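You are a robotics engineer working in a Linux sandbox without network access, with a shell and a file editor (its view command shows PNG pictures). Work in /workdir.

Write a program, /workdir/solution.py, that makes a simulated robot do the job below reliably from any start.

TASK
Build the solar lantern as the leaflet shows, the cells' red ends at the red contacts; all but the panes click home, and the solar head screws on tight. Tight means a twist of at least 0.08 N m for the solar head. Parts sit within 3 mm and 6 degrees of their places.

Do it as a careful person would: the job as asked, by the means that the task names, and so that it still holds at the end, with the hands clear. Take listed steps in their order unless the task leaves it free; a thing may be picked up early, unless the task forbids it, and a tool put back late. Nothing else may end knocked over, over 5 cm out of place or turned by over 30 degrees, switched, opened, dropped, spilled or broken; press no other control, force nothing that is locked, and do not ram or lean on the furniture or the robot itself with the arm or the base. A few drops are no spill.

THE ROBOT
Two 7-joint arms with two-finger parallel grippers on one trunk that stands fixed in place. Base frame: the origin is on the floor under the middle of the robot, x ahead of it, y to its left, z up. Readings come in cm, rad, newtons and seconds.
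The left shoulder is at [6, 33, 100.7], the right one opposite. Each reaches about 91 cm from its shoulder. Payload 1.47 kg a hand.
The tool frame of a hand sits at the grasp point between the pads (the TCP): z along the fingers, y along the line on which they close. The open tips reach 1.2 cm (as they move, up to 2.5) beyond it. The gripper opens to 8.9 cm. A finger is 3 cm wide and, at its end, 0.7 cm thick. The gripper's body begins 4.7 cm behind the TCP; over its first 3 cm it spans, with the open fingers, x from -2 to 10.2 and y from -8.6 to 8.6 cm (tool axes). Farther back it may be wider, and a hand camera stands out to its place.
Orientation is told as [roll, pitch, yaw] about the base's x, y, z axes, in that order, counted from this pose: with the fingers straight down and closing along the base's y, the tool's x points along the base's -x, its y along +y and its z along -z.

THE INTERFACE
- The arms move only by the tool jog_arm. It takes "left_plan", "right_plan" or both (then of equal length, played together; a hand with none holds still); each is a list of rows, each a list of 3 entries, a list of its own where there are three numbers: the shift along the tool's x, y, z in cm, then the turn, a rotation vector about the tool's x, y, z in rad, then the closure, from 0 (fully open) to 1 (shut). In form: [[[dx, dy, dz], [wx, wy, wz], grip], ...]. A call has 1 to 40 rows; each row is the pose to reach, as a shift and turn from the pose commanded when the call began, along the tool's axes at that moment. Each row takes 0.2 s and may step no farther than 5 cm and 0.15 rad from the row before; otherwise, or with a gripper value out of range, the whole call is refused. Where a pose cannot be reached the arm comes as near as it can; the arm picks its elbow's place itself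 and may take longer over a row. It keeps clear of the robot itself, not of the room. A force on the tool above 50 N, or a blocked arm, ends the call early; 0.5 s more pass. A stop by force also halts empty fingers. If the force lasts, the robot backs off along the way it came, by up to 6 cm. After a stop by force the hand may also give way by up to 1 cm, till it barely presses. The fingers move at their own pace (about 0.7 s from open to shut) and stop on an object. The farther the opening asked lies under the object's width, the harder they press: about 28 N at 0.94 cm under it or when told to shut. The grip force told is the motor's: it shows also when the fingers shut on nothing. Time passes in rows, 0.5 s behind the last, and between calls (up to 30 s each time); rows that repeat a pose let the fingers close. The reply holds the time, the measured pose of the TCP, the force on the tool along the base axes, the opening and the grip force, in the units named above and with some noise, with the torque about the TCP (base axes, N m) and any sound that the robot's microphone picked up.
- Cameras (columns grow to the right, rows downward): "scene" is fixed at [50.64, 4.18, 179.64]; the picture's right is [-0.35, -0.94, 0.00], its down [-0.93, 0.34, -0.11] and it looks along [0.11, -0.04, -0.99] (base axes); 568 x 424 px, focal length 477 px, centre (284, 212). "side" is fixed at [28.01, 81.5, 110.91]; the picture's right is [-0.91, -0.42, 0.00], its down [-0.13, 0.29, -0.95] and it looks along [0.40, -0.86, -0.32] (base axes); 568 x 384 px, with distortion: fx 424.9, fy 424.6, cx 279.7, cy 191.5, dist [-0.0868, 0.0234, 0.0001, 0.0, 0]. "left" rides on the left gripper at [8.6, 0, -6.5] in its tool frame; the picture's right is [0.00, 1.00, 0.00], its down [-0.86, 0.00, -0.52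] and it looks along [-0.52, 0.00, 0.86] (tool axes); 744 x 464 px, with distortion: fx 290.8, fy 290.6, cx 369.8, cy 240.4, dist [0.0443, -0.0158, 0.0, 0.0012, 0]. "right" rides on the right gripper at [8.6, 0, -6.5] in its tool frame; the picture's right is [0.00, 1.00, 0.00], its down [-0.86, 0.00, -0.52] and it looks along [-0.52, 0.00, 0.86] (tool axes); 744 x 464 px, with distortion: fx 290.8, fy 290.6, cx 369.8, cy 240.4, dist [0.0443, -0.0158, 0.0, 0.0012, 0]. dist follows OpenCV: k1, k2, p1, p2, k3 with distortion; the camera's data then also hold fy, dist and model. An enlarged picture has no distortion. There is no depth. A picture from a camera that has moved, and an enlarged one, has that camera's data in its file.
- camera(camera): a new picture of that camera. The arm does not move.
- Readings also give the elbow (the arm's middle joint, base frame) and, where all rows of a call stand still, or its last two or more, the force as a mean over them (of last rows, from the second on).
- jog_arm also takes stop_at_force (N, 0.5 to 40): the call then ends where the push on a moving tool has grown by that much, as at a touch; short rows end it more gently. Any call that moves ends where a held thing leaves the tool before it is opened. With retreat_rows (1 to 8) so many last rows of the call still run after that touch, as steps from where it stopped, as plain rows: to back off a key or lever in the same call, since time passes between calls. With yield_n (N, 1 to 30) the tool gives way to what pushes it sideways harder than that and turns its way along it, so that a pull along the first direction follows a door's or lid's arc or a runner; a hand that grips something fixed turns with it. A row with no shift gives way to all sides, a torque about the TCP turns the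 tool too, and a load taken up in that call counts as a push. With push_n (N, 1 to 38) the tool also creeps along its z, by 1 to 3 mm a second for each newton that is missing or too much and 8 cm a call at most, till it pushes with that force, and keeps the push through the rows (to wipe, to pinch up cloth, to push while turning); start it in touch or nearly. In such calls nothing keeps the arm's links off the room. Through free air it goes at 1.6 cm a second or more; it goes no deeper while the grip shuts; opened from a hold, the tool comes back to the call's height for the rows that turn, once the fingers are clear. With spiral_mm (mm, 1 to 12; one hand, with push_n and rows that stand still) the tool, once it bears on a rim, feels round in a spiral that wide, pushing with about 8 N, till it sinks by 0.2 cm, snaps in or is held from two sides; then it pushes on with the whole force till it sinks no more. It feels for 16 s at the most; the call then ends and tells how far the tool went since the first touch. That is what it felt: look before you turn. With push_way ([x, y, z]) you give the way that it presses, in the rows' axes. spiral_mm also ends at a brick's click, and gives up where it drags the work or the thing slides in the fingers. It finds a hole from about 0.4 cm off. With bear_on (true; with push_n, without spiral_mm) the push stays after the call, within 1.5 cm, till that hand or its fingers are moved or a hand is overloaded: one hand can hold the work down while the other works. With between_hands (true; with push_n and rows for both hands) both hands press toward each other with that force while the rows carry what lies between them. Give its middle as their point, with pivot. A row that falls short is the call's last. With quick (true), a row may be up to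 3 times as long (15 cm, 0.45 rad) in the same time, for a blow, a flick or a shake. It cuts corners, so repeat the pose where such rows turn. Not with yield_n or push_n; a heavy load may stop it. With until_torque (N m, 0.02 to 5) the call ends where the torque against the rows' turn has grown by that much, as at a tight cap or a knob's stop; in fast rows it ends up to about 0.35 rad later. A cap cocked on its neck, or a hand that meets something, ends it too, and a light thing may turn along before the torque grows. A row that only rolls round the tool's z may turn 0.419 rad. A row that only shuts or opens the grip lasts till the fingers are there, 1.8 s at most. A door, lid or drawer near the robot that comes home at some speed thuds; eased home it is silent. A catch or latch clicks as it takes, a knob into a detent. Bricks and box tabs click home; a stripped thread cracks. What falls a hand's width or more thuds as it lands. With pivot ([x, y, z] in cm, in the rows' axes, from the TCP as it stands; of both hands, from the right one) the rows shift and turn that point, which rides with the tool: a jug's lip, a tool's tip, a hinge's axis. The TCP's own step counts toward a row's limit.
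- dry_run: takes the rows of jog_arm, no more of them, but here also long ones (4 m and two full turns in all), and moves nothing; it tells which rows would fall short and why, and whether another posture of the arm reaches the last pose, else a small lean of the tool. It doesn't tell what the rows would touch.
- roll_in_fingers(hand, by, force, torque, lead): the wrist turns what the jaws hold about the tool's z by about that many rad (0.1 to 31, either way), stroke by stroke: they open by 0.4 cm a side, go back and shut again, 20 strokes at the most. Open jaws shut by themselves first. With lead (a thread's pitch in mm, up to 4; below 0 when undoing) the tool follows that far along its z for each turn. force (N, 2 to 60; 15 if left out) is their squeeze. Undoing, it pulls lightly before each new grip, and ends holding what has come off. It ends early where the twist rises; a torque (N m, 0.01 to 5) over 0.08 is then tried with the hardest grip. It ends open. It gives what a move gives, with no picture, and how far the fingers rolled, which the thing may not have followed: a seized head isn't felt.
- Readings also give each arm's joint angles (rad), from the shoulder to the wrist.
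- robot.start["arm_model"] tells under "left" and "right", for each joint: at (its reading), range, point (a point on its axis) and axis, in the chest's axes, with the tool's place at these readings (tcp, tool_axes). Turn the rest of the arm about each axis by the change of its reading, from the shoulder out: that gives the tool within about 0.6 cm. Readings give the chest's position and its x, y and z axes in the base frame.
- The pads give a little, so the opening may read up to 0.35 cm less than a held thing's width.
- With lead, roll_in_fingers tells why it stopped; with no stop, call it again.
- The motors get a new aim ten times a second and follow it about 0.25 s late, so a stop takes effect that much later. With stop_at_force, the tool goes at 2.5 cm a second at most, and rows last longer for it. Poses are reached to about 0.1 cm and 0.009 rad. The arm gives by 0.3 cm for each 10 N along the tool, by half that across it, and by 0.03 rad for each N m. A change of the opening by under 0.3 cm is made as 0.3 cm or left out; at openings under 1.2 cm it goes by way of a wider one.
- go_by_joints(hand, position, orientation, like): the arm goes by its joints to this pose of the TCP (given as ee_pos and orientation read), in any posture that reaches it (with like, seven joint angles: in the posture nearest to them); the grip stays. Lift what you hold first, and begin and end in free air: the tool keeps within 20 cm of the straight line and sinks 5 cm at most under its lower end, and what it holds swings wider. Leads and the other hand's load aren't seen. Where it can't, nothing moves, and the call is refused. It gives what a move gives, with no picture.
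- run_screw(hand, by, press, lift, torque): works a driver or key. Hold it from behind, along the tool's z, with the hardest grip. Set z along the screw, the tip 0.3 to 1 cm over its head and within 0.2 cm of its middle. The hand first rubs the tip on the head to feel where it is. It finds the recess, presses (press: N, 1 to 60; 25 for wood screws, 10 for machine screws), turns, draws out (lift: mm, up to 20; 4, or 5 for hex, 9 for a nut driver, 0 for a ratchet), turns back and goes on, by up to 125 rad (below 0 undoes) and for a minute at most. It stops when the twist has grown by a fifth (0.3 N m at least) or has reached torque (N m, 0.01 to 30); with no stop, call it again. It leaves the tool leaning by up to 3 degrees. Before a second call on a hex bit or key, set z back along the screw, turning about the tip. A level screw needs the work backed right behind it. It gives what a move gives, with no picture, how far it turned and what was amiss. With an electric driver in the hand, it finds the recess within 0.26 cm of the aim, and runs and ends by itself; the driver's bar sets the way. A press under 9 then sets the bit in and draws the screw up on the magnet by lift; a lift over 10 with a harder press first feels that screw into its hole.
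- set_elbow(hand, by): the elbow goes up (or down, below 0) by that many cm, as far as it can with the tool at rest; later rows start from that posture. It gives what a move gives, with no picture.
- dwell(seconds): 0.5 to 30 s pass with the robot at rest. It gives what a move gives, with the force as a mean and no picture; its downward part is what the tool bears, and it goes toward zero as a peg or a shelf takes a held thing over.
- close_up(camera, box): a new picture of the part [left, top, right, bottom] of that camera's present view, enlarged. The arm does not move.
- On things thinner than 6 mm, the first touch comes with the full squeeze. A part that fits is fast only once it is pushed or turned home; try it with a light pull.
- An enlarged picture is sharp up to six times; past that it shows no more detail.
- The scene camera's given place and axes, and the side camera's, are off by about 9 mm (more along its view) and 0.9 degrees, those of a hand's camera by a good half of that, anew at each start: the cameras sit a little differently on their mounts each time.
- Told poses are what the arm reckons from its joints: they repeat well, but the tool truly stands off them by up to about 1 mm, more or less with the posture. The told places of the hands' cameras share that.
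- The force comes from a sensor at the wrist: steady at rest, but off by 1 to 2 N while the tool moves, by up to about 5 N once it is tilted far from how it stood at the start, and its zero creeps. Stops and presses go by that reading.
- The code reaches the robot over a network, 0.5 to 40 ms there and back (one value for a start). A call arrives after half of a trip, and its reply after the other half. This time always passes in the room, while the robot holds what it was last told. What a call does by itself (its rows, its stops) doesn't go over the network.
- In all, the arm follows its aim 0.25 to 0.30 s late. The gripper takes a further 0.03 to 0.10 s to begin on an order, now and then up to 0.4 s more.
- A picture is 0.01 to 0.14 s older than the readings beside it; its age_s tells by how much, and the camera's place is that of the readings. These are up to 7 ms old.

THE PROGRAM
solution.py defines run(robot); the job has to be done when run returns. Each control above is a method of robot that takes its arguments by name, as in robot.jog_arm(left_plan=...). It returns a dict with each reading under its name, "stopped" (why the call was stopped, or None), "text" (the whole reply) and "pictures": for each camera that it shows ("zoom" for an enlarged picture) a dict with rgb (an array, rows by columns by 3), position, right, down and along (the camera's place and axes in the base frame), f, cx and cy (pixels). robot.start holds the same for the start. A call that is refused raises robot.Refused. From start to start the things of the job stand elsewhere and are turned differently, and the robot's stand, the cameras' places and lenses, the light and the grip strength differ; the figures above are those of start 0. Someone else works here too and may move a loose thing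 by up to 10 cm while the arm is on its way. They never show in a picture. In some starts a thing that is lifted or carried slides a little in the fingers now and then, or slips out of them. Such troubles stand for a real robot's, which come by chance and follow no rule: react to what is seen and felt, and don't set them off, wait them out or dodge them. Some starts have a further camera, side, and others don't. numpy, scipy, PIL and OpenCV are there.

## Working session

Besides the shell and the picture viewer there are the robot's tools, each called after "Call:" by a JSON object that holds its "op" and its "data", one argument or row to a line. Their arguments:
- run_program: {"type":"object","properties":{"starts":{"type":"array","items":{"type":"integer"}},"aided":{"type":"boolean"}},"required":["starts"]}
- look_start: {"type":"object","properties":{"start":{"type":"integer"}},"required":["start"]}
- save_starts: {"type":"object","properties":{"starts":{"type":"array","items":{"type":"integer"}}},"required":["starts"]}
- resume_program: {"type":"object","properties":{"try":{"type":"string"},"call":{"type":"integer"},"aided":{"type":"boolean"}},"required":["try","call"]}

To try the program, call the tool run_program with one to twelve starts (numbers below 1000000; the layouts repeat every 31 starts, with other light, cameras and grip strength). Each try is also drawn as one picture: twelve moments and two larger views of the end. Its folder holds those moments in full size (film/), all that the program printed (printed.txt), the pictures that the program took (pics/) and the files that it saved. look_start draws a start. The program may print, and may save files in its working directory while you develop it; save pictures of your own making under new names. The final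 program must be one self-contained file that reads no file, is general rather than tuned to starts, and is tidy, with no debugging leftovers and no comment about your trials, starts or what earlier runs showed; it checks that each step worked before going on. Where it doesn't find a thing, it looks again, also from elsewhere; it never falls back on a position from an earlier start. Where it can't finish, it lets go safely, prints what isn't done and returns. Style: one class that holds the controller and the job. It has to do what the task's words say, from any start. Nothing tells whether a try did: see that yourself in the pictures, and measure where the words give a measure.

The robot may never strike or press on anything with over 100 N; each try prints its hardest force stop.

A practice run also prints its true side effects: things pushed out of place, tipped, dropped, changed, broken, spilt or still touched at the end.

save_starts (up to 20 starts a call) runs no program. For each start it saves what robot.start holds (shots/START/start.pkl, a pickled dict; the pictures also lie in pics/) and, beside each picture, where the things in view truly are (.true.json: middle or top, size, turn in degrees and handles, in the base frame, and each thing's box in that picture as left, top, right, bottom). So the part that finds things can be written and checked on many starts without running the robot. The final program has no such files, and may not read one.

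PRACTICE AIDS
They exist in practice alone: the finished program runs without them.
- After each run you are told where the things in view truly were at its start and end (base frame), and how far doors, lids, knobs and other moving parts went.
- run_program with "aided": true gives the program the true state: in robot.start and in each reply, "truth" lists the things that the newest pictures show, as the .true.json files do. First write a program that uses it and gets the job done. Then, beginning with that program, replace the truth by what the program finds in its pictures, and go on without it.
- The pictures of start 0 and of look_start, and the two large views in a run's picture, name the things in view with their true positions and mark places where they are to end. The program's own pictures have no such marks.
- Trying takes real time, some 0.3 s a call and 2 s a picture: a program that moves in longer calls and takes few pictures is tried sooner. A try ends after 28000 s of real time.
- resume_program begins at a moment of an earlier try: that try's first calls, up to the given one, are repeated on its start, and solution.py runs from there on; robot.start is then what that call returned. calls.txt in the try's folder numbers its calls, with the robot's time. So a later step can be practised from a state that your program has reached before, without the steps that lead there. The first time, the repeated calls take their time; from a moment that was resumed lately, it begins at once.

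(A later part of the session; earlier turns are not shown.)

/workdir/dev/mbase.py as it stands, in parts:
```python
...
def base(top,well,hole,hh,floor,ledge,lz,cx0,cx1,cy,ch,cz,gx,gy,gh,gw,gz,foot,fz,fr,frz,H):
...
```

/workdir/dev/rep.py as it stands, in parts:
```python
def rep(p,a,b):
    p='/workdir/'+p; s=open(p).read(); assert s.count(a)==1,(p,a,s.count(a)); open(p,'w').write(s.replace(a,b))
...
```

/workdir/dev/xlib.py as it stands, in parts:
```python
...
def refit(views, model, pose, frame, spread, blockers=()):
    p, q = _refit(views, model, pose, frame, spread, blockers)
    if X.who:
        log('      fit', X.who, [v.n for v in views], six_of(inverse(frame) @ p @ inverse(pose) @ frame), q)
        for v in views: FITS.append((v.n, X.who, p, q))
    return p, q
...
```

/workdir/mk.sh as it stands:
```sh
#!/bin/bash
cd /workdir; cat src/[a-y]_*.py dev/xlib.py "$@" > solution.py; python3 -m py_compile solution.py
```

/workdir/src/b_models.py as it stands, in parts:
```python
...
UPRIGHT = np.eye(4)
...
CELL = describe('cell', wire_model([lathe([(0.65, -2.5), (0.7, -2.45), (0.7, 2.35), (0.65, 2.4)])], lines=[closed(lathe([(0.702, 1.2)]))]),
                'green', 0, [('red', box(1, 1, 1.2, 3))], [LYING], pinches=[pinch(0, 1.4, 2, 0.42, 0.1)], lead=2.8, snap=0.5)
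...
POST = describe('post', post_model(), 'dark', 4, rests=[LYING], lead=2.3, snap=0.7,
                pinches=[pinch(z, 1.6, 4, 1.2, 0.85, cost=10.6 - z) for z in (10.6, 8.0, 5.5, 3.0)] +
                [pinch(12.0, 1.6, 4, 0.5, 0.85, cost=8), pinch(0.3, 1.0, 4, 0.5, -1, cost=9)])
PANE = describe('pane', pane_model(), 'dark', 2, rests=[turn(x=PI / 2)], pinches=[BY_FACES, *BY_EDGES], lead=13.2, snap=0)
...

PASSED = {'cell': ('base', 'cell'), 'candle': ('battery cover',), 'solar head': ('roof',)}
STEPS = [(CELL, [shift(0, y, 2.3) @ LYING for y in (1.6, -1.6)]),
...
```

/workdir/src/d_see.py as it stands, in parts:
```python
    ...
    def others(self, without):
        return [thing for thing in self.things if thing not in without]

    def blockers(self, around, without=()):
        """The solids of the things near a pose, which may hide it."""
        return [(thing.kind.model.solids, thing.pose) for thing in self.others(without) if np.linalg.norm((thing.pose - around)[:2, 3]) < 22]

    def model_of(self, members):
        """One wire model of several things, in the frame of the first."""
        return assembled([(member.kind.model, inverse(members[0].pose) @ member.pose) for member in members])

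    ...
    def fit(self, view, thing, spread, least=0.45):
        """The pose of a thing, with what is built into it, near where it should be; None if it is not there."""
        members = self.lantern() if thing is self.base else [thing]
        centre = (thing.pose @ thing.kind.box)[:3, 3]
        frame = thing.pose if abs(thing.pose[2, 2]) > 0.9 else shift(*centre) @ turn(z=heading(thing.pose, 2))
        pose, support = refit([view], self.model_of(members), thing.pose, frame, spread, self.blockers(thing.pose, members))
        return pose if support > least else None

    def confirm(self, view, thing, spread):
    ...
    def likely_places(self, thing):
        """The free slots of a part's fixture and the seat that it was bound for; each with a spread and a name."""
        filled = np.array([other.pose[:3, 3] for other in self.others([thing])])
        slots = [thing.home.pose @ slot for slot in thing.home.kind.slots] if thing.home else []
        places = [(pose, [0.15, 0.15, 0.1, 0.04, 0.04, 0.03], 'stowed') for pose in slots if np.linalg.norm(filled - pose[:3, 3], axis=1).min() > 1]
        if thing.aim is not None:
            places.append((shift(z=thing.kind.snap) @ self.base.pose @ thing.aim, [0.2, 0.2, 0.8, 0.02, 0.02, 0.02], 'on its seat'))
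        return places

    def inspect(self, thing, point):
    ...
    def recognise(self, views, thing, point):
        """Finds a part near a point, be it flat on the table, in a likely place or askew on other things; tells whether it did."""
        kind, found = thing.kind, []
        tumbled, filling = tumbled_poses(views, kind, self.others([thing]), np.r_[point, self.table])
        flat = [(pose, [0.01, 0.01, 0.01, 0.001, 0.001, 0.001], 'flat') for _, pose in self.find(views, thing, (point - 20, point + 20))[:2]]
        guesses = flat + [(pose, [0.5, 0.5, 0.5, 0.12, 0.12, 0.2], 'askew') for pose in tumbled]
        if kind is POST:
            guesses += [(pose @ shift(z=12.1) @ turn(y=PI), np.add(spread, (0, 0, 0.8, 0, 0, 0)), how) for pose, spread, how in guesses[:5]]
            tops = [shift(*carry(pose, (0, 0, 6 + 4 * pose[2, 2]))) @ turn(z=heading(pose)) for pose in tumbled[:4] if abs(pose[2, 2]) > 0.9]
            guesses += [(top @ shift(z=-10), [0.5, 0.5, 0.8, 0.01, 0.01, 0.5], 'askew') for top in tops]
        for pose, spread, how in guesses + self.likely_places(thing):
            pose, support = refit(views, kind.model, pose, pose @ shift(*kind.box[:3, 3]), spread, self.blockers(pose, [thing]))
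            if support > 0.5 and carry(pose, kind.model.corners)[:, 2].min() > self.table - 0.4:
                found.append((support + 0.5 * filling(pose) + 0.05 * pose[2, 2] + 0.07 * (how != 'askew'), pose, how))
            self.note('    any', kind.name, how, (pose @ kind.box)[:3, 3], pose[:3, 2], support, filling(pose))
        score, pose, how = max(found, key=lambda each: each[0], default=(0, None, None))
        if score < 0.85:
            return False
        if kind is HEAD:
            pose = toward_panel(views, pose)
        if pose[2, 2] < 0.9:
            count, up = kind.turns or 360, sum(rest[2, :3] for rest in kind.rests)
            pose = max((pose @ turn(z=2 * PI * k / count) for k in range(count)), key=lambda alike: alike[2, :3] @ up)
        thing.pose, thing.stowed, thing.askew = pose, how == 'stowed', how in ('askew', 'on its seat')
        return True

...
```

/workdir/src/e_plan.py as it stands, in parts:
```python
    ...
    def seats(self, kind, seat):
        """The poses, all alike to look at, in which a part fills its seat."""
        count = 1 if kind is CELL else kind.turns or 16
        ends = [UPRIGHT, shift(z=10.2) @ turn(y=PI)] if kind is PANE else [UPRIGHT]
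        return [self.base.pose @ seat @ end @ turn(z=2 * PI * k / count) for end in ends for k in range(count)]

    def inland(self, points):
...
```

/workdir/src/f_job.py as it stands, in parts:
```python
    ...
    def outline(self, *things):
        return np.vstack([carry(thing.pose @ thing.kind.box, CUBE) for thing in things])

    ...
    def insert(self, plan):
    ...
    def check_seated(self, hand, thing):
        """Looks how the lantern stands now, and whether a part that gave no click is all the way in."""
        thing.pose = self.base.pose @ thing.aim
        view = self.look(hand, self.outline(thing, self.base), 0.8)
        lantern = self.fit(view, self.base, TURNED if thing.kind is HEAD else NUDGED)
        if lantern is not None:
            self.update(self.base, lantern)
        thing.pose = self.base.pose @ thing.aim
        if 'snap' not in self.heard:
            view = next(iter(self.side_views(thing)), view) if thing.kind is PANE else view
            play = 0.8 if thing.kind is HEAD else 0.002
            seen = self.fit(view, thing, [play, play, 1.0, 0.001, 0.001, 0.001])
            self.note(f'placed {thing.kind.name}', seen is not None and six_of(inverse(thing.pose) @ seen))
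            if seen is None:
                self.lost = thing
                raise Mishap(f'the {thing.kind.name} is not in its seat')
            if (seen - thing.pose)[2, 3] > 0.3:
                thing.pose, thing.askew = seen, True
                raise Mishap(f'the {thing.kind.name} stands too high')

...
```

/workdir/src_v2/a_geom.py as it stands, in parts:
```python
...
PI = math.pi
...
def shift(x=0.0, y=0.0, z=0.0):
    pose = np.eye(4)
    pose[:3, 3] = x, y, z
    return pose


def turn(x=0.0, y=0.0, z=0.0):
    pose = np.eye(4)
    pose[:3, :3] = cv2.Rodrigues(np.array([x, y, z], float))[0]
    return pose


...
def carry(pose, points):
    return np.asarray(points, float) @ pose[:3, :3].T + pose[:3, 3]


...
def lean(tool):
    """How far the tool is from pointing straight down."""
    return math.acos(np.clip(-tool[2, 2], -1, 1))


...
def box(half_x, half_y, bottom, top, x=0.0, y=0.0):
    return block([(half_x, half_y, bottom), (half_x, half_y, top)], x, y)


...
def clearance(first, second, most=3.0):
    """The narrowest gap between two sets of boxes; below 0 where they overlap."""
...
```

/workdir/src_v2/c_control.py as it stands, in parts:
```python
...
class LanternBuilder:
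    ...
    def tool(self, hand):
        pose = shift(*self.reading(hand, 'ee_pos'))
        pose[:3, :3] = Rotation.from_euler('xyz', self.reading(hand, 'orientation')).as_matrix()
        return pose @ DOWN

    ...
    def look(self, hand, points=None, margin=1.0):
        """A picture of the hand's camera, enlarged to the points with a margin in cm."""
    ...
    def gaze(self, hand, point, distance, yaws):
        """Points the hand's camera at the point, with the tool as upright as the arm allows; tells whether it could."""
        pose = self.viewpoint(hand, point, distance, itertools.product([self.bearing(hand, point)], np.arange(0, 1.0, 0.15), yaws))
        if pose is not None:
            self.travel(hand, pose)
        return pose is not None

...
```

```bash
cd /workdir && python3 - <<'E'
import sys; sys.path.insert(0,'dev')
from rep import *
rep('src/b_models.py','''PASSED = {''','''
def end_for_end(kind):
    """The move, in a thing's frame, that swaps its ends."""
    return shift(z=2 * kind.box[2, 3]) @ turn(x=PI)


def likenesses(kind, steps):
    """The moves, in a thing's frame, after which it looks the same; a round thing is turned in so many steps."""
    count, ends = kind.turns or steps, [UPRIGHT] + [end_for_end(kind)] * (kind is PANE)
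    return [end @ turn(z=2 * PI * k / count) for end in ends for k in range(count)]


PASSED = {''')
rep('src/e_plan.py','''        count = 1 if kind is CELL else kind.turns or 16
        ends = [UPRIGHT, shift(z=10.2) @ turn(y=PI)] if kind is PANE else [UPRIGHT]
        return [self.base.pose @ seat @ end @ turn(z=2 * PI * k / count) for end in ends for k in range(count)]
''','''        return [self.base.pose @ seat @ move for move in likenesses(kind, 1 if kind is CELL else 16)]
''')
rep('src/d_see.py','''            count, up = kind.turns or 360, sum(rest[2, :3] for rest in kind.rests)
            pose = max((pose @ turn(z=2 * PI * k / count) for k in range(count)), key=lambda alike: alike[2, :3] @ up)
''','''            up = sum(rest[2, :3] for rest in (UPRIGHT, *kind.rests))
            pose = max((pose @ move for move in likenesses(kind, 360)), key=lambda alike: alike[2, :3] @ up)
''')
rep('src/d_see.py','''        """The pose of a thing, with what is built into it, near where it should be; None if it is not there."""''',
'''        """The pose of a thing, with what is built into it, near where it should be; None if it is not there.

        A fallen post may turn out to lie the other way round.
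        """''')
rep('src/d_see.py','''        pose, support = refit([view], self.model_of(members), thing.pose, frame, spread, self.blockers(thing.pose, members))
        return pose if support > least else None
''','''        model, blockers = self.model_of(members), self.blockers(thing.pose, members)
        pose, support = refit([view], model, thing.pose, frame, spread, blockers)
        if thing.kind is POST and not thing.stowed:
            swapped, borne_out = refit([view], model, thing.pose @ end_for_end(POST), frame, spread, blockers)
            if borne_out > support + 0.06:
                pose, support = swapped, borne_out
        return pose if support > least else None
''')
rep('src/d_see.py','''        filled = np.array([other.pose[:3, 3] for other in self.others([thing])])
        slots = [thing.home.pose @ slot for slot in thing.home.kind.slots] if thing.home else []
        places = [(pose, [0.15, 0.15, 0.1, 0.04, 0.04, 0.03], 'stowed') for pose in slots if np.linalg.norm(filled - pose[:3, 3], axis=1).min() > 1]
        if thing.aim is not None:
            places.append((shift(z=thing.kind.snap) @ self.base.pose @ thing.aim, [0.2, 0.2, 0.8, 0.02, 0.02, 0.02], 'on its seat'))
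        return places
''','''        slots = thing.home.kind.slots if thing.home else ()
        places = [(thing.home.pose @ slot, [0.15, 0.15, 0.1, 0.04, 0.04, 0.03], 'stowed') for slot in slots]
        if thing.aim is not None:
            places.append((shift(z=thing.kind.snap) @ self.base.pose @ thing.aim, [0.2, 0.2, 0.8, 0.02, 0.02, 0.02], 'on its seat'))
        filled = [other.pose[:2, 3] for other in self.others([thing]) if other.kind is thing.kind]
        return [place for place in places if all(np.linalg.norm(place[0][:2, 3] - spot) > 1 for spot in filled)]
''')
rep('src/d_see.py','''            guesses += [(pose @ shift(z=12.1) @ turn(y=PI), np.add''','''            guesses += [(pose @ end_for_end(POST), np.add''')
rep('src/d_see.py','''            if support > 0.5 and carry(pose, kind.model.corners)[:, 2].min() > self.table - 0.4:
                found.append((support + 0.5 * filling(pose) + 0.05 * pose[2, 2] + 0.07 * (how != 'askew'), pose, how))
''','''            possible = carry(pose, kind.model.corners)[:, 2].min() > self.table - 0.4 and clearance(pose[None] @ kind.box, np.array(self.room)) > -1
            if support > 0.5 and possible:
                likely = 0.05 * pose[2, 2] + 0.07 * (how == 'flat') if how in ('flat', 'askew') else 0.14
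                found.append((support + 0.5 * filling(pose) + likely, pose, how))
''')
rep('src/f_job.py','''        thing.pose = self.base.pose @ thing.aim
        view = self.look(hand, self.outline(thing, self.base), 0.8)
''','''        thing.pose = self.base.pose @ thing.aim
        if lean(self.tool(hand)) > 1:
            self.gaze(hand, self.base.pose[:3, 3] + (0, 0, 7), 32, (PI, 2.2, -2.2, 1.2, -1.2))
        view = self.look(hand, self.outline(thing, self.base), 0.8)
''')
E
grep -n "def side_views" -A22 src/c_control.py | head -5; sed -n '/^def end_for_end/,/^PASSED/p' src/b_models.py
```

```text
278:    def side_views(self, pane):
279-        """The picture, if it can be had, that the free hand takes of the lantern and of the face of a pane in or over it.
280-
281-        The camera's pose is corrected so that the picture agrees with where the lantern is known to be.
282-        """
def end_for_end(kind):
    """The move, in a thing's frame, that swaps its ends."""
    return shift(z=2 * kind.box[2, 3]) @ turn(x=PI)


def likenesses(kind, steps):
    """The moves, in a thing's frame, after which it looks the same; a round thing is turned in so many steps."""
    count, ends = kind.turns or steps, [UPRIGHT] + [end_for_end(kind)] * (kind is PANE)
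    return [end @ turn(z=2 * PI * k / count) for end in ends for k in range(count)]


PASSED = {'cell': ('base', 'cell'), 'candle': ('battery cover',), 'solar head': ('roof',)}
```

```bash
cd /workdir && cat > dev/s5.py <<'E'
SEED = 2
DROPS = [('post', 4, 1), ('pane', 4, 2)]
STEPS = STEPS[:5]
E
./mk.sh dev/s4.py dev/s5.py; python3 dev/fake.py 0 5 12 2>&1 | cut -c1-220
```

```text
0 (79,-5) overL>(59,14) baseR0.3/0.3>(59,-1) ndleR0.2/0.2[29.3]>(61,9) ndleL0.8/0.8[9.0]  24s
5 (73,-7) overL>(60,36) baseR>(59,-4) ndleL0.2/0.2[27.9]>(67,31) ndleL0.8/0.8[8.7]  24s
12 (52,-9) cellL0.1/0.1 ndleR0.8/0.8[9.0] postL0.1/0.1 postR0.1/0.1  24s
```

Call:
{"op": "run_program", "data": {
  "starts": [1,2,4,5,7,8,10,11,13,14,16,17],
  "aided": true
}}

```text
start 1: the program ran to its end; ended at 647 s after 302 calls; force stops 0; side effects: none; picture: runs/058_start1/film.png
truly, at the start (base frame, cm): lantern base middle [68.5, 2.8, 75.8], turned -153.0 degrees; lantern pane middle [63.6, -23.9, 79.6], turned -7.0 degrees; lantern pane middle [63.0, -28.2, 79.6], turned -7.0 degrees; lantern pane middle [62.5, -32.6, 79.6], turned -7.0 degrees; lantern pane middle [61.9, -37.0, 79.6], turned -7.0 degrees; rechargeable cell middle [56.2, 21.7, 75.2], turned -113.0 degrees; rechargeable cell middle [60.1, 20.0, 75.2], turned -113.0 degrees; battery cover middle [53.7, 5.0, 74.9], turned 92.0 degrees; electric candle middle [70.2, -15.8, 75.7], turned -18.0 degrees; corner post middle [50.5, -12.7, 80.6], turned -94.0 degrees; corner post middle [50.2, -17.5, 80.6], turned -94.0 degrees; corner post middle [49.9, -22.3, 80.6], turned -94.0 degrees; corner post middle [49.6, -27.1, 80.6], turned -94.0 degrees; lantern roof middle [73.0, 23.0, 77.0], turned 71.0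 degrees; solar head middle [59.0, 37.3, 75.1], turned 74.0 degrees; post holder middle [50.0, -19.9, 75.1], turned -94.0 degrees
truly, at the end (base frame, cm): lantern base middle [55.9, 0.0, 75.8], turned 180.0 degrees; lantern pane middle [63.6, -23.9, 79.6], turned -7.0 degrees; lantern pane middle [63.0, -28.2, 79.6], turned -7.0 degrees; lantern pane middle [62.5, -32.6, 79.6], turned -7.0 degrees; lantern pane middle [61.9, -37.0, 79.6], turned -7.0 degrees; rechargeable cell middle [55.9, 1.6, 76.3], turned -180.0 degrees; rechargeable cell middle [55.9, -1.6, 76.3], turned -180.0 degrees; battery cover middle [55.9, 0.0, 78.2], turned 90.0 degrees; electric candle middle [55.9, 0.0, 81.1], turned -56.0 degrees; corner post middle [48.5, -7.8, 76.4], turned -178.0 degrees; corner post middle [50.2, -17.5, 80.6], turned -94.0 degrees; corner post middle [49.9, -22.3, 80.6], turned -94.0 degrees; corner post middle [49.6, -27.1, 80.6], turned -94.0 degrees; lantern roof middle [73.0, 23.0, 77.0], turned 71.0 degrees; solar head middle [59.0, 37.3, 75.1], turned 74.0 degrees; post holder middle [50.0, -19.9, 75.1], turned -94.0 degrees
FAILED post the post is not between the pads

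start 2: the program ran to its end; ended at 1025 s after 462 calls; force stops 0; side effects: none; picture: runs/058_start2/film.png
truly, at the start (base frame, cm): lantern base middle [69.4, -10.1, 75.8], turned -92.0 degrees; lantern pane middle [68.7, -31.6, 79.6], turned 34.0 degrees; lantern pane middle [71.2, -35.2, 79.6], turned 34.0 degrees; lantern pane middle [73.7, -38.8, 79.6], turned 34.0 degrees; lantern pane middle [76.2, -42.5, 79.6], turned 34.0 degrees; rechargeable cell middle [55.6, 5.4, 75.2], turned -80.0 degrees; rechargeable cell middle [59.7, 6.1, 75.2], turned -80.0 degrees; battery cover middle [56.0, -5.5, 74.9], turned 141.0 degrees; electric candle middle [83.1, -13.2, 75.7], turned 156.0 degrees; corner post middle [55.9, -28.8, 80.6], turned -88.0 degrees; corner post middle [56.1, -33.6, 80.6], turned -88.0 degrees; corner post middle [56.3, -38.4, 80.6], turned -88.0 degrees; corner post middle [56.5, -43.2, 80.6], turned -88.0 degrees; lantern roof middle [72.1, 7.6, 77.0], turned 9.0 degrees; solar head middle [60.5, 21.8, 75.1], turned 0.0 degrees; post holder middle [56.2, -36.0, 75.1], turned -88.0 degrees
truly, at the end (base frame, cm): lantern base middle [58.8, -6.9, 75.8], turned 180.0 degrees; lantern pane middle [63.4, -7.0, 82.7], turned 90.0 degrees; lantern pane middle [54.2, -6.9, 82.7], turned -91.0 degrees; lantern pane middle [58.8, -2.3, 82.7], turned 0.0 degrees; lantern pane middle [58.8, -11.5, 82.7], turned 0.0 degrees; rechargeable cell middle [58.8, -5.3, 76.3], turned 179.0 degrees; rechargeable cell middle [58.8, -8.5, 76.3], turned 179.0 degrees; battery cover middle [58.8, -6.9, 78.2], turned 180.0 degrees; electric candle middle [58.8, -6.9, 81.1], turned -67.0 degrees; corner post middle [63.5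, -2.4, 82.1], turned -90.0 degrees; corner post middle [63.4, -11.6, 82.1], turned 90.0 degrees; corner post middle [54.3, -2.3, 82.1], turned -90.0 degrees; corner post middle [54.2, -11.5, 82.1], turned -89.0 degrees; lantern roof middle [72.1, 7.6, 77.0], turned 9.0 degrees; solar head middle [60.5, 21.8, 75.1], turned 0.0 degrees; post holder middle [56.2, -36.0, 75.1], turned -88.0 degrees
done

start 4: the program ran to its end; ended at 943 s after 444 calls; force stops 0; side effects: none; picture: runs/058_start4/film.png
truly, at the start (base frame, cm): lantern base middle [65.9, 5.1, 75.8], turned -136.0 degrees; lantern pane middle [64.5, -15.8, 79.6], turned -1.0 degrees; lantern pane middle [64.4, -20.2, 79.6], turned -1.0 degrees; lantern pane middle [64.3, -24.6, 79.6], turned -1.0 degrees; lantern pane middle [64.2, -29.0, 79.6], turned -1.0 degrees; rechargeable cell middle [44.9, 12.6, 75.2], turned -88.0 degrees; rechargeable cell middle [49.1, 12.7, 75.2], turned -88.0 degrees; battery cover middle [46.4, -5.9, 74.9], turned -20.0 degrees; electric candle middle [47.2, 24.1, 75.7], turned -116.0 degrees; corner post middle [53.9, -26.5, 80.6], turned -98.0 degrees; corner post middle [53.3, -31.3, 80.6], turned -98.0 degrees; corner post middle [52.6, -36.1, 80.6], turned -98.0 degrees; corner post middle [52.0, -40.8, 80.6], turned -98.0 degrees; lantern roof middle [61.6, 22.9, 77.0], turned 95.0 degrees; solar head middle [49.2, 35.8, 75.1], turned -165.0 degrees; post holder middle [52.9, -33.7, 75.1], turned -98.0 degrees
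truly, at the end (base frame, cm): lantern base middle [56.2, 0.8, 75.8], turned -176.0 degrees; lantern pane middle [60.7, 1.0, 82.7], turned 94.0 degrees; lantern pane middle [56.6, -12.3, 74.1], turned 25.0 degrees; lantern pane middle [66.9, -25.4, 79.6], turned -18.0 degrees; lantern pane middle [65.6, -29.6, 79.6], turned -18.0 degrees; rechargeable cell middle [56.0, 2.4, 76.3], turned -176.0 degrees; rechargeable cell middle [56.3, -0.8, 76.3], turned -176.0 degrees; battery cover middle [56.2, 0.8, 78.2], turned 4.0 degrees; electric candle middle [56.2, 0.8, 81.1], turned 54.0 degrees; corner post middle [60.4, 5.7, 82.1], turned -176.0 degrees; corner post middle [61.1, -3.5, 82.1], turned -85.0 degrees; corner post middle [51.9, -4.1, 82.1], turned -85.0 degrees; corner post middle [51.2, 5.0, 82.1], turned -176.0 degrees; lantern roof middle [61.6, 22.9, 77.0], turned 95.0 degrees; solar head middle [49.2, 35.8, 75.1], turned -165.0 degrees; pane holder middle [67.7, -23.0, 75.2], turned -108.0 degrees
FAILED pane the pane is not between the pads

start 5: the program ran to its end; ended at 1498 s after 596 calls; force stops 0; side effects: ln post3 on the floor; picture: runs/058_start5/film.png
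truly, at the start (base frame, cm): lantern base middle [73.0, -7.4, 75.8], turned -119.0 degrees; lantern pane middle [71.2, -21.2, 79.6], turned -10.0 degrees; lantern pane middle [70.5, -25.5, 79.6], turned -10.0 degrees; lantern pane middle [69.7, -29.8, 79.6], turned -10.0 degrees; lantern pane middle [68.9, -34.2, 79.6], turned -10.0 degrees; rechargeable cell middle [57.5, 14.1, 75.2], turned -88.0 degrees; rechargeable cell middle [61.7, 14.2, 75.2], turned -88.0 degrees; battery cover middle [57.5, 1.2, 74.9], turned 33.0 degrees; electric candle middle [78.4, 8.8, 75.7], turned -25.0 degrees; corner post middle [57.3, -17.9, 80.6], turned -90.0 degrees; corner post middle [57.3, -22.7, 80.6], turned -90.0 degrees; corner post middle [57.3, -27.5, 80.6], turned -90.0 degrees; corner post middle [57.3, -32.3, 80.6], turned -90.0 degrees; lantern roof middle [75.5, 25.4, 77.0], turned -13.0 degrees; solar head middle [63.8, 24.3, 75.1], turned 177.0 degrees; post holder middle [57.3, -25.1, 75.1], turned -90.0 degrees
truly, at the end (base frame, cm): lantern base middle [59.1, -4.0, 75.8], turned -90.0 degrees; lantern pane middle [71.2, -21.2, 79.6], turned -10.0 degrees; lantern pane middle [70.5, -25.5, 79.6], turned -10.0 degrees; lantern pane middle [69.7, -29.8, 79.6], turned -10.0 degrees; lantern pane middle [68.9, -34.2, 79.6], turned -10.0 degrees; rechargeable cell middle [57.5, -4.0, 76.3], turned -90.0 degrees; rechargeable cell middle [60.7, -4.0, 76.3], turned -90.0 degrees; battery cover middle [59.1, -4.0, 78.2], turned 90.0 degrees; electric candle middle [59.1, -4.0, 81.1], turned -117.0 degrees; corner post middle [63.7, 0.6, 82.1], turned 180.0 degrees; corner post middle [63.7, -8.6, 82.1], turned -91.0 degrees; corner post middle [54.5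, 0.6, 82.1], turned -90.0 degrees; corner post middle [53.7, 27.2, 1.1], turned -57.0 degrees; lantern roof middle [75.5, 25.4, 77.0], turned -13.0 degrees; solar head middle [63.8, 24.3, 75.1], turned 177.0 degrees; pane holder middle [70.1, -27.5, 75.2], turned -100.0 degrees
FAILED post the post is not to be seen

start 7: the program ran to its end; ended at 1228 s after 549 calls; force stops 0; side effects: ln pane0 on the floor; picture: runs/058_start7/film.png
truly, at the start (base frame, cm): lantern base middle [67.5, -7.0, 75.8], turned -7.0 degrees; lantern pane middle [66.6, -20.9, 79.6], turned -1.0 degrees; lantern pane middle [66.6, -25.3, 79.6], turned -1.0 degrees; lantern pane middle [66.5, -29.7, 79.6], turned -1.0 degrees; lantern pane middle [66.4, -34.1, 79.6], turned -1.0 degrees; rechargeable cell middle [44.5, 17.6, 75.2], turned -76.0 degrees; rechargeable cell middle [48.6, 18.6, 75.2], turned -76.0 degrees; battery cover middle [47.8, -3.3, 74.9], turned 118.0 degrees; electric candle middle [54.9, 12.5, 75.7], turned 67.0 degrees; corner post middle [46.3, -24.3, 80.6], turned -52.0 degrees; corner post middle [49.3, -28.1, 80.6], turned -52.0 degrees; corner post middle [52.3, -31.9, 80.6], turned -52.0 degrees; corner post middle [55.2, -35.6, 80.6], turned -52.0 degrees; lantern roof middle [68.0, 22.1, 77.0], turned 105.0 degrees; solar head middle [63.1, 9.3, 75.1], turned -161.0 degrees; post holder middle [50.8, -30.0, 75.1], turned -52.0 degrees
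truly, at the end (base frame, cm): lantern base middle [57.8, -5.9, 75.8], turned 1.0 degrees; lantern pane middle [14.0, 28.3, 0.4], turned -102.0 degrees; lantern pane middle [66.6, -25.3, 79.6], turned -1.0 degrees; lantern pane middle [66.5, -29.7, 79.6], turned -1.0 degrees; lantern pane middle [66.4, -34.1, 79.6], turned -1.0 degrees; rechargeable cell middle [57.8, -7.5, 76.3], turned 1.0 degrees; rechargeable cell middle [57.8, -4.3, 76.3], turned 1.0 degrees; battery cover middle [57.8, -5.9, 78.2], turned 91.0 degrees; electric candle middle [57.8, -5.9, 81.1], turned -111.0 degrees; corner post middle [62.4, -10.5, 82.1], turned 1.0 degrees; corner post middle [62.3, -1.3, 82.1], turned 1.0 degrees; corner post middle [53.2, -10.6, 82.1], turned 1.0 degrees; corner post middle [53.1, -1.4, 82.1], turned 1.0 degrees; lantern roof middle [68.0, 22.1, 77.0], turned 105.0 degrees; solar head middle [63.1, 9.3, 75.1], turned -161.0 degrees; pane holder middle [66.5, -27.3, 75.2], turned -91.0 degrees
FAILED pane the pane is not to be seen

start 8: the program ran to its end; ended at 963 s after 414 calls; force stops 0; side effects: none; picture: runs/058_start8/film.png
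truly, at the start (base frame, cm): lantern base middle [58.5, -1.7, 75.8], turned -93.0 degrees; lantern pane middle [58.1, -20.7, 79.6], turned 1.0 degrees; lantern pane middle [58.2, -25.1, 79.6], turned 1.0 degrees; lantern pane middle [58.2, -29.5, 79.6], turned 1.0 degrees; lantern pane middle [58.3, -33.9, 79.6], turned 1.0 degrees; rechargeable cell middle [45.5, 19.6, 75.2], turned -107.0 degrees; rechargeable cell middle [49.5, 18.4, 75.2], turned -107.0 degrees; battery cover middle [45.2, -2.2, 74.9], turned 65.0 degrees; electric candle middle [58.1, -13.8, 75.7], turned 9.0 degrees; corner post middle [46.5, -16.5, 80.6], turned -89.0 degrees; corner post middle [46.6, -21.3, 80.6], turned -89.0 degrees; corner post middle [46.6, -26.1, 80.6], turned -89.0 degrees; corner post middle [46.7, -30.9, 80.6], turned -89.0 degrees; lantern roof middle [69.7, 15.3, 77.0], turned 94.0 degrees; solar head middle [57.7, 30.2, 75.1], turned 175.0 degrees; post holder middle [46.6, -23.7, 75.1], turned -89.0 degrees
truly, at the end (base frame, cm): lantern base middle [58.7, -1.5, 75.8], turned -93.0 degrees; lantern pane middle [52.4, -12.6, 75.5], turned 57.0 degrees; lantern pane middle [63.3, -1.8, 82.7], turned 87.0 degrees; lantern pane middle [58.8, 3.1, 82.7], turned -3.0 degrees; lantern pane middle [58.4, -6.1, 82.7], turned 176.0 degrees; rechargeable cell middle [60.3, -1.6, 76.3], turned -93.0 degrees; rechargeable cell middle [57.1, -1.5, 76.3], turned -93.0 degrees; battery cover middle [58.7, -1.5, 78.2], turned 87.0 degrees; electric candle middle [58.6, -1.5, 81.1], turned -163.0 degrees; corner post middle [63.5, 2.8, 82.1], turned 87.0 degrees; corner post middle [63.0, -6.4, 82.1], turned 177.0 degrees; corner post middle [54.3, 3.3, 82.1], turned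 -92.0 degrees; corner post middle [53.8, -5.9, 82.1], turned -93.0 degrees; lantern roof middle [69.7, 15.3, 77.0], turned 94.0 degrees; solar head middle [57.7, 30.2, 75.1], turned 175.0 degrees; pane holder middle [58.2, -27.1, 75.2], turned -89.0 degrees
FAILED pane the pane lies so that it cannot be taken to its place

start 10: the program ran to its end; ended at 868 s after 411 calls; force stops 0; side effects: none; picture: runs/058_start10/film.png
truly, at the start (base frame, cm): lantern base middle [61.7, -6.3, 75.8], turned 79.0 degrees; lantern pane middle [62.2, -24.0, 79.6], turned -9.0 degrees; lantern pane middle [61.5, -28.3, 79.6], turned -9.0 degrees; lantern pane middle [60.8, -32.7, 79.6], turned -9.0 degrees; lantern pane middle [60.2, -37.0, 79.6], turned -9.0 degrees; rechargeable cell middle [44.3, 16.0, 75.2], turned -81.0 degrees; rechargeable cell middle [48.5, 16.6, 75.2], turned -81.0 degrees; battery cover middle [45.1, 5.7, 74.9], turned 167.0 degrees; electric candle middle [44.9, -9.6, 75.7], turned -18.0 degrees; corner post middle [47.3, -18.4, 80.6], turned -91.0 degrees; corner post middle [47.2, -23.2, 80.6], turned -91.0 degrees; corner post middle [47.1, -28.0, 80.6], turned -91.0 degrees; corner post middle [47.1, -32.8, 80.6], turned -91.0 degrees; lantern roof middle [64.1, 15.3, 77.0], turned -26.0 degrees; solar head middle [64.1, 29.1, 75.1], turned -93.0 degrees; cell rest middle [46.4, 16.3, 74.4], turned -81.0 degrees
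truly, at the end (base frame, cm): lantern base middle [57.9, -5.9, 75.8], turned 0.0 degrees; lantern pane middle [62.5, -6.0, 82.7], turned 90.0 degrees; lantern pane middle [57.9, -1.3, 82.7], turned 0.0 degrees; lantern pane middle [53.3, -6.0, 82.7], turned 90.0 degrees; lantern pane middle [57.9, -10.6, 82.7], turned 0.0 degrees; rechargeable cell middle [57.9, -4.4, 76.3], turned 0.0 degrees; rechargeable cell middle [57.9, -7.5, 76.3], turned 0.0 degrees; battery cover middle [57.9, -5.9, 78.2], turned -180.0 degrees; electric candle middle [57.9, -5.9, 81.1], turned 174.0 degrees; corner post middle [62.5, -10.5, 82.1], turned 180.0 degrees; corner post middle [62.5, -1.3, 82.1], turned -180.0 degrees; corner post middle [53.3, -10.5, 82.1], turned -90.0 degrees; corner post middle [53.3, -1.3, 82.1], turned -90.0 degrees; lantern roof middle [64.1, 15.3, 77.0], turned -26.0 degrees; solar head middle [64.1, 29.1, 75.1], turned -93.0 degrees; post holder middle [47.1, -25.6, 75.1], turned -91.0 degrees
done

start 11: the program ran to its end; ended at 1442 s after 633 calls; force stops 0; side effects: ln pane1 on the floor; picture: runs/058_start11/film.png
truly, at the start (base frame, cm): lantern base middle [54.9, 0.8, 75.8], turned 55.0 degrees; lantern pane middle [59.3, -19.9, 79.6], turned -5.0 degrees; lantern pane middle [58.9, -24.2, 79.6], turned -5.0 degrees; lantern pane middle [58.5, -28.6, 79.6], turned -5.0 degrees; lantern pane middle [58.2, -33.0, 79.6], turned -5.0 degrees; rechargeable cell middle [37.9, 12.3, 75.2], turned -91.0 degrees; rechargeable cell middle [42.1, 12.2, 75.2], turned -91.0 degrees; battery cover middle [40.7, -0.8, 74.9], turned -89.0 degrees; electric candle middle [38.7, -10.0, 75.7], turned -97.0 degrees;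 corner post middle [42.9, -24.7, 80.6], turned -119.0 degrees; corner post middle [40.6, -28.9, 80.6], turned -119.0 degrees; corner post middle [38.2, -33.1, 80.6], turned -119.0 degrees; corner post middle [35.9, -37.3, 80.6], turned -119.0 degrees; lantern roof middle [57.8, 24.7, 77.0], turned -115.0 degrees; solar head middle [41.5, 25.6, 75.1], turned -18.0 degrees; cell rest middle [40.0, 12.3, 74.4], turned -91.0 degrees
truly, at the end (base frame, cm): lantern base middle [54.9, 0.8, 75.8], turned 55.0 degrees; lantern pane middle [58.7, -1.8, 82.7], turned 55.0 degrees; lantern pane middle [30.5, 28.0, 0.4], turned 49.0 degrees; lantern pane middle [58.5, -28.6, 79.6], turned -5.0 degrees; lantern pane middle [58.2, -33.0, 79.6], turned -5.0 degrees; rechargeable cell middle [56.2, -0.1, 76.3], turned 56.0 degrees; rechargeable cell middle [53.6, 1.7, 76.3], turned 55.0 degrees; battery cover middle [54.9, 0.8, 78.2], turned -125.0 degrees; electric candle middle [54.9, 0.8, 81.1], turned -102.0 degrees; corner post middle [61.3, 2.0, 82.1], turned -124.0 degrees; corner post middle [56.1, -5.6, 82.1], turned -125.0 degrees; corner post middle [53.7, 7.2, 82.1], turned -125.0 degrees; corner post middle [48.5, -0.4, 82.1], turned -34.0 degrees; lantern roof middle [57.8, 24.7, 77.0], turned -115.0 degrees; solar head middle [41.5, 25.6, 75.1], turned -18.0 degrees; leaflet middle [78.9, 6.4, 87.3], turned -92.0 degrees
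FAILED pane the pane is not to be seen

start 13: the program ran to its end; ended at 1099 s after 583 calls; force stops 0; side effects: none; picture: runs/058_start13/film.png
truly, at the start (base frame, cm): lantern base middle [67.2, -6.5, 75.8], turned -46.0 degrees; lantern pane middle [71.9, -23.7, 79.6], turned 17.0 degrees; lantern pane middle [73.2, -27.9, 79.6], turned 17.0 degrees; lantern pane middle [74.5, -32.1, 79.6], turned 17.0 degrees; lantern pane middle [75.8, -36.3, 79.6], turned 17.0 degrees; rechargeable cell middle [55.9, 17.2, 75.2], turned -61.0 degrees; rechargeable cell middle [59.6, 19.2, 75.2], turned -61.0 degrees; battery cover middle [67.8, 36.8, 74.9], turned 64.0 degrees; electric candle middle [53.9, -4.3, 75.7], turned 78.0 degrees; corner post middle [53.8, -21.3, 80.6], turned -73.0 degrees; corner post middle [55.2, -25.8, 80.6], turned -73.0 degrees; corner post middle [56.7, -30.4, 80.6], turned -73.0 degrees; corner post middle [58.1, -35.0, 80.6], turned -73.0 degrees; lantern roof middle [72.7, 14.8, 77.0], turned -63.0 degrees; solar head middle [51.2, 29.5, 75.1], turned 107.0 degrees; cell rest middle [57.7, 18.2, 74.4], turned -61.0 degrees
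truly, at the end (base frame, cm): lantern base middle [58.5, -6.5, 75.8], turned -2.0 degrees; lantern pane middle [71.9, -23.7, 79.6], turned 17.0 degrees; lantern pane middle [73.2, -27.9, 79.6], turned 17.0 degrees; lantern pane middle [74.5, -32.1, 79.6], turned 17.0 degrees; lantern pane middle [75.8, -36.3, 79.6], turned 17.0 degrees; rechargeable cell middle [58.6, -4.9, 76.3], turned -2.0 degrees; rechargeable cell middle [58.5, -8.1, 76.3], turned -1.0 degrees; battery cover middle [58.5, -6.5, 78.2], turned -2.0 degrees; electric candle middle [58.5, -6.5, 81.1], turned -82.0 degrees; corner post middle [63.0, -11.3, 82.1], turned -91.0 degrees; corner post middle [67.1, 30.0, 74.8], turned 90.0 degrees; corner post middle [56.7, -30.4, 80.6], turned -73.0 degrees; corner post middle [58.1, -35.0, 80.6], turned -73.0 degrees; lantern roof middle [72.7, 14.8, 77.0], turned -63.0 degrees; solar head middle [51.2, 29.5, 75.1], turned 107.0 degrees; post holder middle [55.9, -28.1, 75.1], turned -73.0 degrees
FAILED post the post does not go in

start 14: the program ran to its end; ended at 1228 s after 580 calls; force stops 0; side effects: pressed on yard with the arm or base; picture: runs/058_start14/film.png
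truly, at the start (base frame, cm): lantern base middle [69.1, -6.5, 75.8], turned 61.0 degrees; lantern pane middle [68.2, -23.6, 79.6], turned -28.0 degrees; lantern pane middle [66.2, -27.5, 79.6], turned -28.0 degrees; lantern pane middle [64.1, -31.4, 79.6], turned -28.0 degrees; lantern pane middle [62.1, -35.3, 79.6], turned -28.0 degrees; rechargeable cell middle [50.9, 11.2, 75.2], turned -76.0 degrees; rechargeable cell middle [55.0, 12.2, 75.2], turned -76.0 degrees; battery cover middle [53.6, 0.1, 74.9], turned 19.0 degrees; electric candle middle [68.5, 7.2, 75.7], turned 176.0 degrees; corner post middle [50.5, -16.3, 80.6], turned -85.0 degrees; corner post middle [50.9, -21.0, 80.6], turned -85.0 degrees; corner post middle [51.2, -25.8, 80.6], turned -85.0 degrees; corner post middle [51.6, -30.6, 80.6], turned -85.0 degrees; lantern roof middle [69.8, 18.5, 77.0], turned -2.0 degrees; solar head middle [54.3, 30.2, 75.1], turned -75.0 degrees; post holder middle [51.0, -23.4, 75.1], turned -85.0 degrees
truly, at the end (base frame, cm): lantern base middle [58.5, -2.9, 75.8], turned 5.0 degrees; lantern pane middle [63.2, -2.6, 82.7], turned -86.0 degrees; lantern pane middle [58.9, -7.5, 82.7], turned -175.0 degrees; lantern pane middle [58.3, 1.6, 82.7], turned 4.0 degrees; lantern pane middle [54.0, -3.3, 82.7], turned 94.0 degrees; rechargeable cell middle [58.4, -1.3, 76.3], turned 4.0 degrees; rechargeable cell middle [58.7, -4.5, 76.3], turned 4.0 degrees; battery cover middle [58.5, -2.9, 78.2], turned 5.0 degrees; electric candle middle [58.5, -2.9, 81.1], turned -129.0 degrees; corner post middle [63.5, -7.1, 82.1], turned -176.0 degrees; corner post middle [62.8, 2.0, 82.1], turned -86.0 degrees; corner post middle [54.3, -7.9, 82.1], turned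 -86.0 degrees; corner post middle [53.6, 1.3, 82.1], turned 5.0 degrees; lantern roof middle [69.8, 18.5, 77.0], turned -2.0 degrees; solar head middle [54.3, 30.2, 75.1], turned -75.0 degrees; post holder middle [51.0, -23.4, 75.1], turned -86.0 degrees
done

start 16: the program ran to its end; ended at 1584 s after 748 calls; force stops 0; side effects: none; picture: runs/058_start16/film.png
truly, at the start (base frame, cm): lantern base middle [71.0, -6.0, 75.8], turned -90.0 degrees; lantern pane middle [73.3, -27.0, 79.6], turned 10.0 degrees; lantern pane middle [74.1, -31.3, 79.6], turned 10.0 degrees; lantern pane middle [74.8, -35.6, 79.6], turned 10.0 degrees; lantern pane middle [75.6, -40.0, 79.6], turned 10.0 degrees; rechargeable cell middle [57.0, 7.0, 75.2], turned -86.0 degrees; rechargeable cell middle [61.2, 7.3, 75.2], turned -86.0 degrees; battery cover middle [57.3, -10.2, 74.9], turned 144.0 degrees; electric candle middle [80.5, -17.9, 75.7], turned -97.0 degrees; corner post middle [61.7, -26.9, 80.6], turned -98.0 degrees; corner post middle [61.1, -31.7, 80.6], turned -98.0 degrees; corner post middle [60.4, -36.4, 80.6], turned -98.0 degrees; corner post middle [59.7, -41.2, 80.6], turned -98.0 degrees; lantern roof middle [75.1, 23.8, 77.0], turned 149.0 degrees; solar head middle [74.8, 8.5, 75.1], turned 140.0 degrees; post holder middle [60.7, -34.1, 75.1], turned -98.0 degrees
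truly, at the end (base frame, cm): lantern base middle [58.9, -4.9, 75.8], turned -180.0 degrees; lantern pane middle [63.5, -4.9, 82.7], turned 90.0 degrees; lantern pane middle [59.0, -9.4, 82.7], turned -180.0 degrees; lantern pane middle [57.5, -2.2, 81.0], turned -42.0 degrees; lantern pane middle [75.6, -40.0, 79.6], turned 10.0 degrees; rechargeable cell middle [58.9, -3.2, 76.3], turned -180.0 degrees; rechargeable cell middle [58.9, -6.4, 76.3], turned -179.0 degrees; battery cover middle [58.9, -4.9, 78.2], turned -180.0 degrees; electric candle middle [58.9, -4.9, 81.1], turned -59.0 degrees; corner post middle [63.6, -9.4, 82.1], turned -179.0 degrees; corner post middle [63.5, -0.2, 82.1], turned -90.0 degrees; corner post middle [54.4, -9.5, 82.1], turned -90.0 degrees; corner post middle [54.3, -0.3, 82.1], turned -89.0 degrees; lantern roof middle [75.1, 23.8, 77.0], turned 149.0 degrees; solar head middle [74.8, 8.5, 75.1], turned 140.0 degrees; post holder middle [60.7, -34.1, 75.1], turned -98.0 degrees
FAILED pane the pane is not to be seen

start 17: the program ran to its end; ended at 1331 s after 604 calls; force stops 0; side effects: none; picture: runs/058_start17/film.png
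truly, at the start (base frame, cm): lantern base middle [68.8, 3.3, 75.8], turned -1.0 degrees; lantern pane middle [64.5, -22.2, 79.6], turned 14.0 degrees; lantern pane middle [65.6, -26.5, 79.6], turned 14.0 degrees; lantern pane middle [66.6, -30.8, 79.6], turned 14.0 degrees; lantern pane middle [67.7, -35.0, 79.6], turned 14.0 degrees; rechargeable cell middle [50.8, 17.0, 75.2], turned -83.0 degrees; rechargeable cell middle [55.0, 17.6, 75.2], turned -83.0 degrees; battery cover middle [53.4, -2.6, 74.9], turned 163.0 degrees; electric candle middle [69.3, -9.1, 75.7], turned -127.0 degrees; corner post middle [49.8, -20.5, 80.6], turned -84.0 degrees; corner post middle [50.3, -25.3, 80.6], turned -84.0 degrees; corner post middle [50.8, -30.1, 80.6], turned -84.0 degrees; corner post middle [51.3, -34.9, 80.6], turned -84.0 degrees; lantern roof middle [56.2, 32.5, 77.0], turned -111.0 degrees; solar head middle [43.3, 33.1, 75.1], turned 28.0 degrees; post holder middle [50.6, -27.7, 75.1], turned -84.0 degrees
truly, at the end (base frame, cm): lantern base middle [57.9, -2.0, 75.8], turned -1.0 degrees; lantern pane middle [44.8, -2.0, 74.1], turned -2.0 degrees; lantern pane middle [62.4, -2.1, 82.7], turned 89.0 degrees; lantern pane middle [57.7, -6.6, 82.7], turned 179.0 degrees; lantern pane middle [57.9, 2.5, 82.7], turned -1.0 degrees; rechargeable cell middle [58.0, -0.5, 76.3], turned -1.0 degrees; rechargeable cell middle [57.9, -3.7, 76.3], turned -1.0 degrees; battery cover middle [57.9, -2.0, 78.2], turned 179.0 degrees; electric candle middle [57.9, -2.0, 81.1], turned 32.0 degrees; corner post middle [62.4, -6.8, 82.1], turned -91.0 degrees; corner post middle [62.6, 2.4, 82.1], turned -91.0 degrees; corner post middle [53.2, -6.5, 82.2], turned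 -91.0 degrees; corner post middle [53.4, 2.6, 82.2], turned 88.0 degrees; lantern roof middle [56.2, 32.5, 77.0], turned -111.0 degrees; solar head middle [43.3, 33.1, 75.1], turned 28.0 degrees; cell rest middle [53.0, 17.3, 74.4], turned -83.0 degrees
FAILED pane the pane lies so that it cannot be taken to its place
```

```bash
cd /workdir && ls && wc -l src/*.py && cat final.sh && cat mk.sh && cat ev.sh lg.sh
```

```text
__pycache__
dev
ev.sh
final.sh
final_v1.py
lg.sh
mk.sh
mont.py
pics
runs
shots
solution.py
src
src_v1
src_v2
start0
tab.py
view
   306 src/a_geom.py
   111 src/b_models.py
    95 src/b_robot.py
   272 src/b_search.py
   297 src/c_control.py
   322 src/d_see.py
   162 src/e_plan.py
   298 src/f_job.py
  1863 total
#!/bin/bash
cd /workdir
cat src/[a-y]_*.py | grep -v "^ *self\.note(" | python3 -c "
import sys
s=sys.stdin.read().replace('    def note(self, *a): pass\n\n','')
print(s+'\n\ndef run(robot):\n    LanternBuilder(robot).build()')" > solution.py
python3 -m py_compile solution.py; python3 -m pyflakes solution.py 2>/dev/null; wc solution.py; awk 'length>150' solution.py | wc -l
#!/bin/bash
cd /workdir; cat src/[a-y]_*.py dev/xlib.py "$@" > solution.py; python3 -m py_compile solution.py
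#!/bin/bash
# ev.sh RUN: events of all starts of a batch
for d in /workdir/runs/$(printf %03d $1)_start*; do echo "== ${d##*start}"; awk '/^PICK/{p=$2" "$3} /MISHAP|seek f/{sub(/MISHAP [0-9.]* /,""); print "  ["p"]" substr($0,1,130)} /spiral [a-z]* \[/{s=s" "$2} /^  touch/{t++} END{print "  touches",t,"spirals",s}' $d/log.txt | uniq | head -${N:-12}; done
#!/bin/bash
# lg.sh RUN START [pattern]
d=$(ls -d /workdir/runs/$(printf %03d $1)_start$2)
grep -v "^    " $d/log.txt | cut -c1-${W:-200}
```

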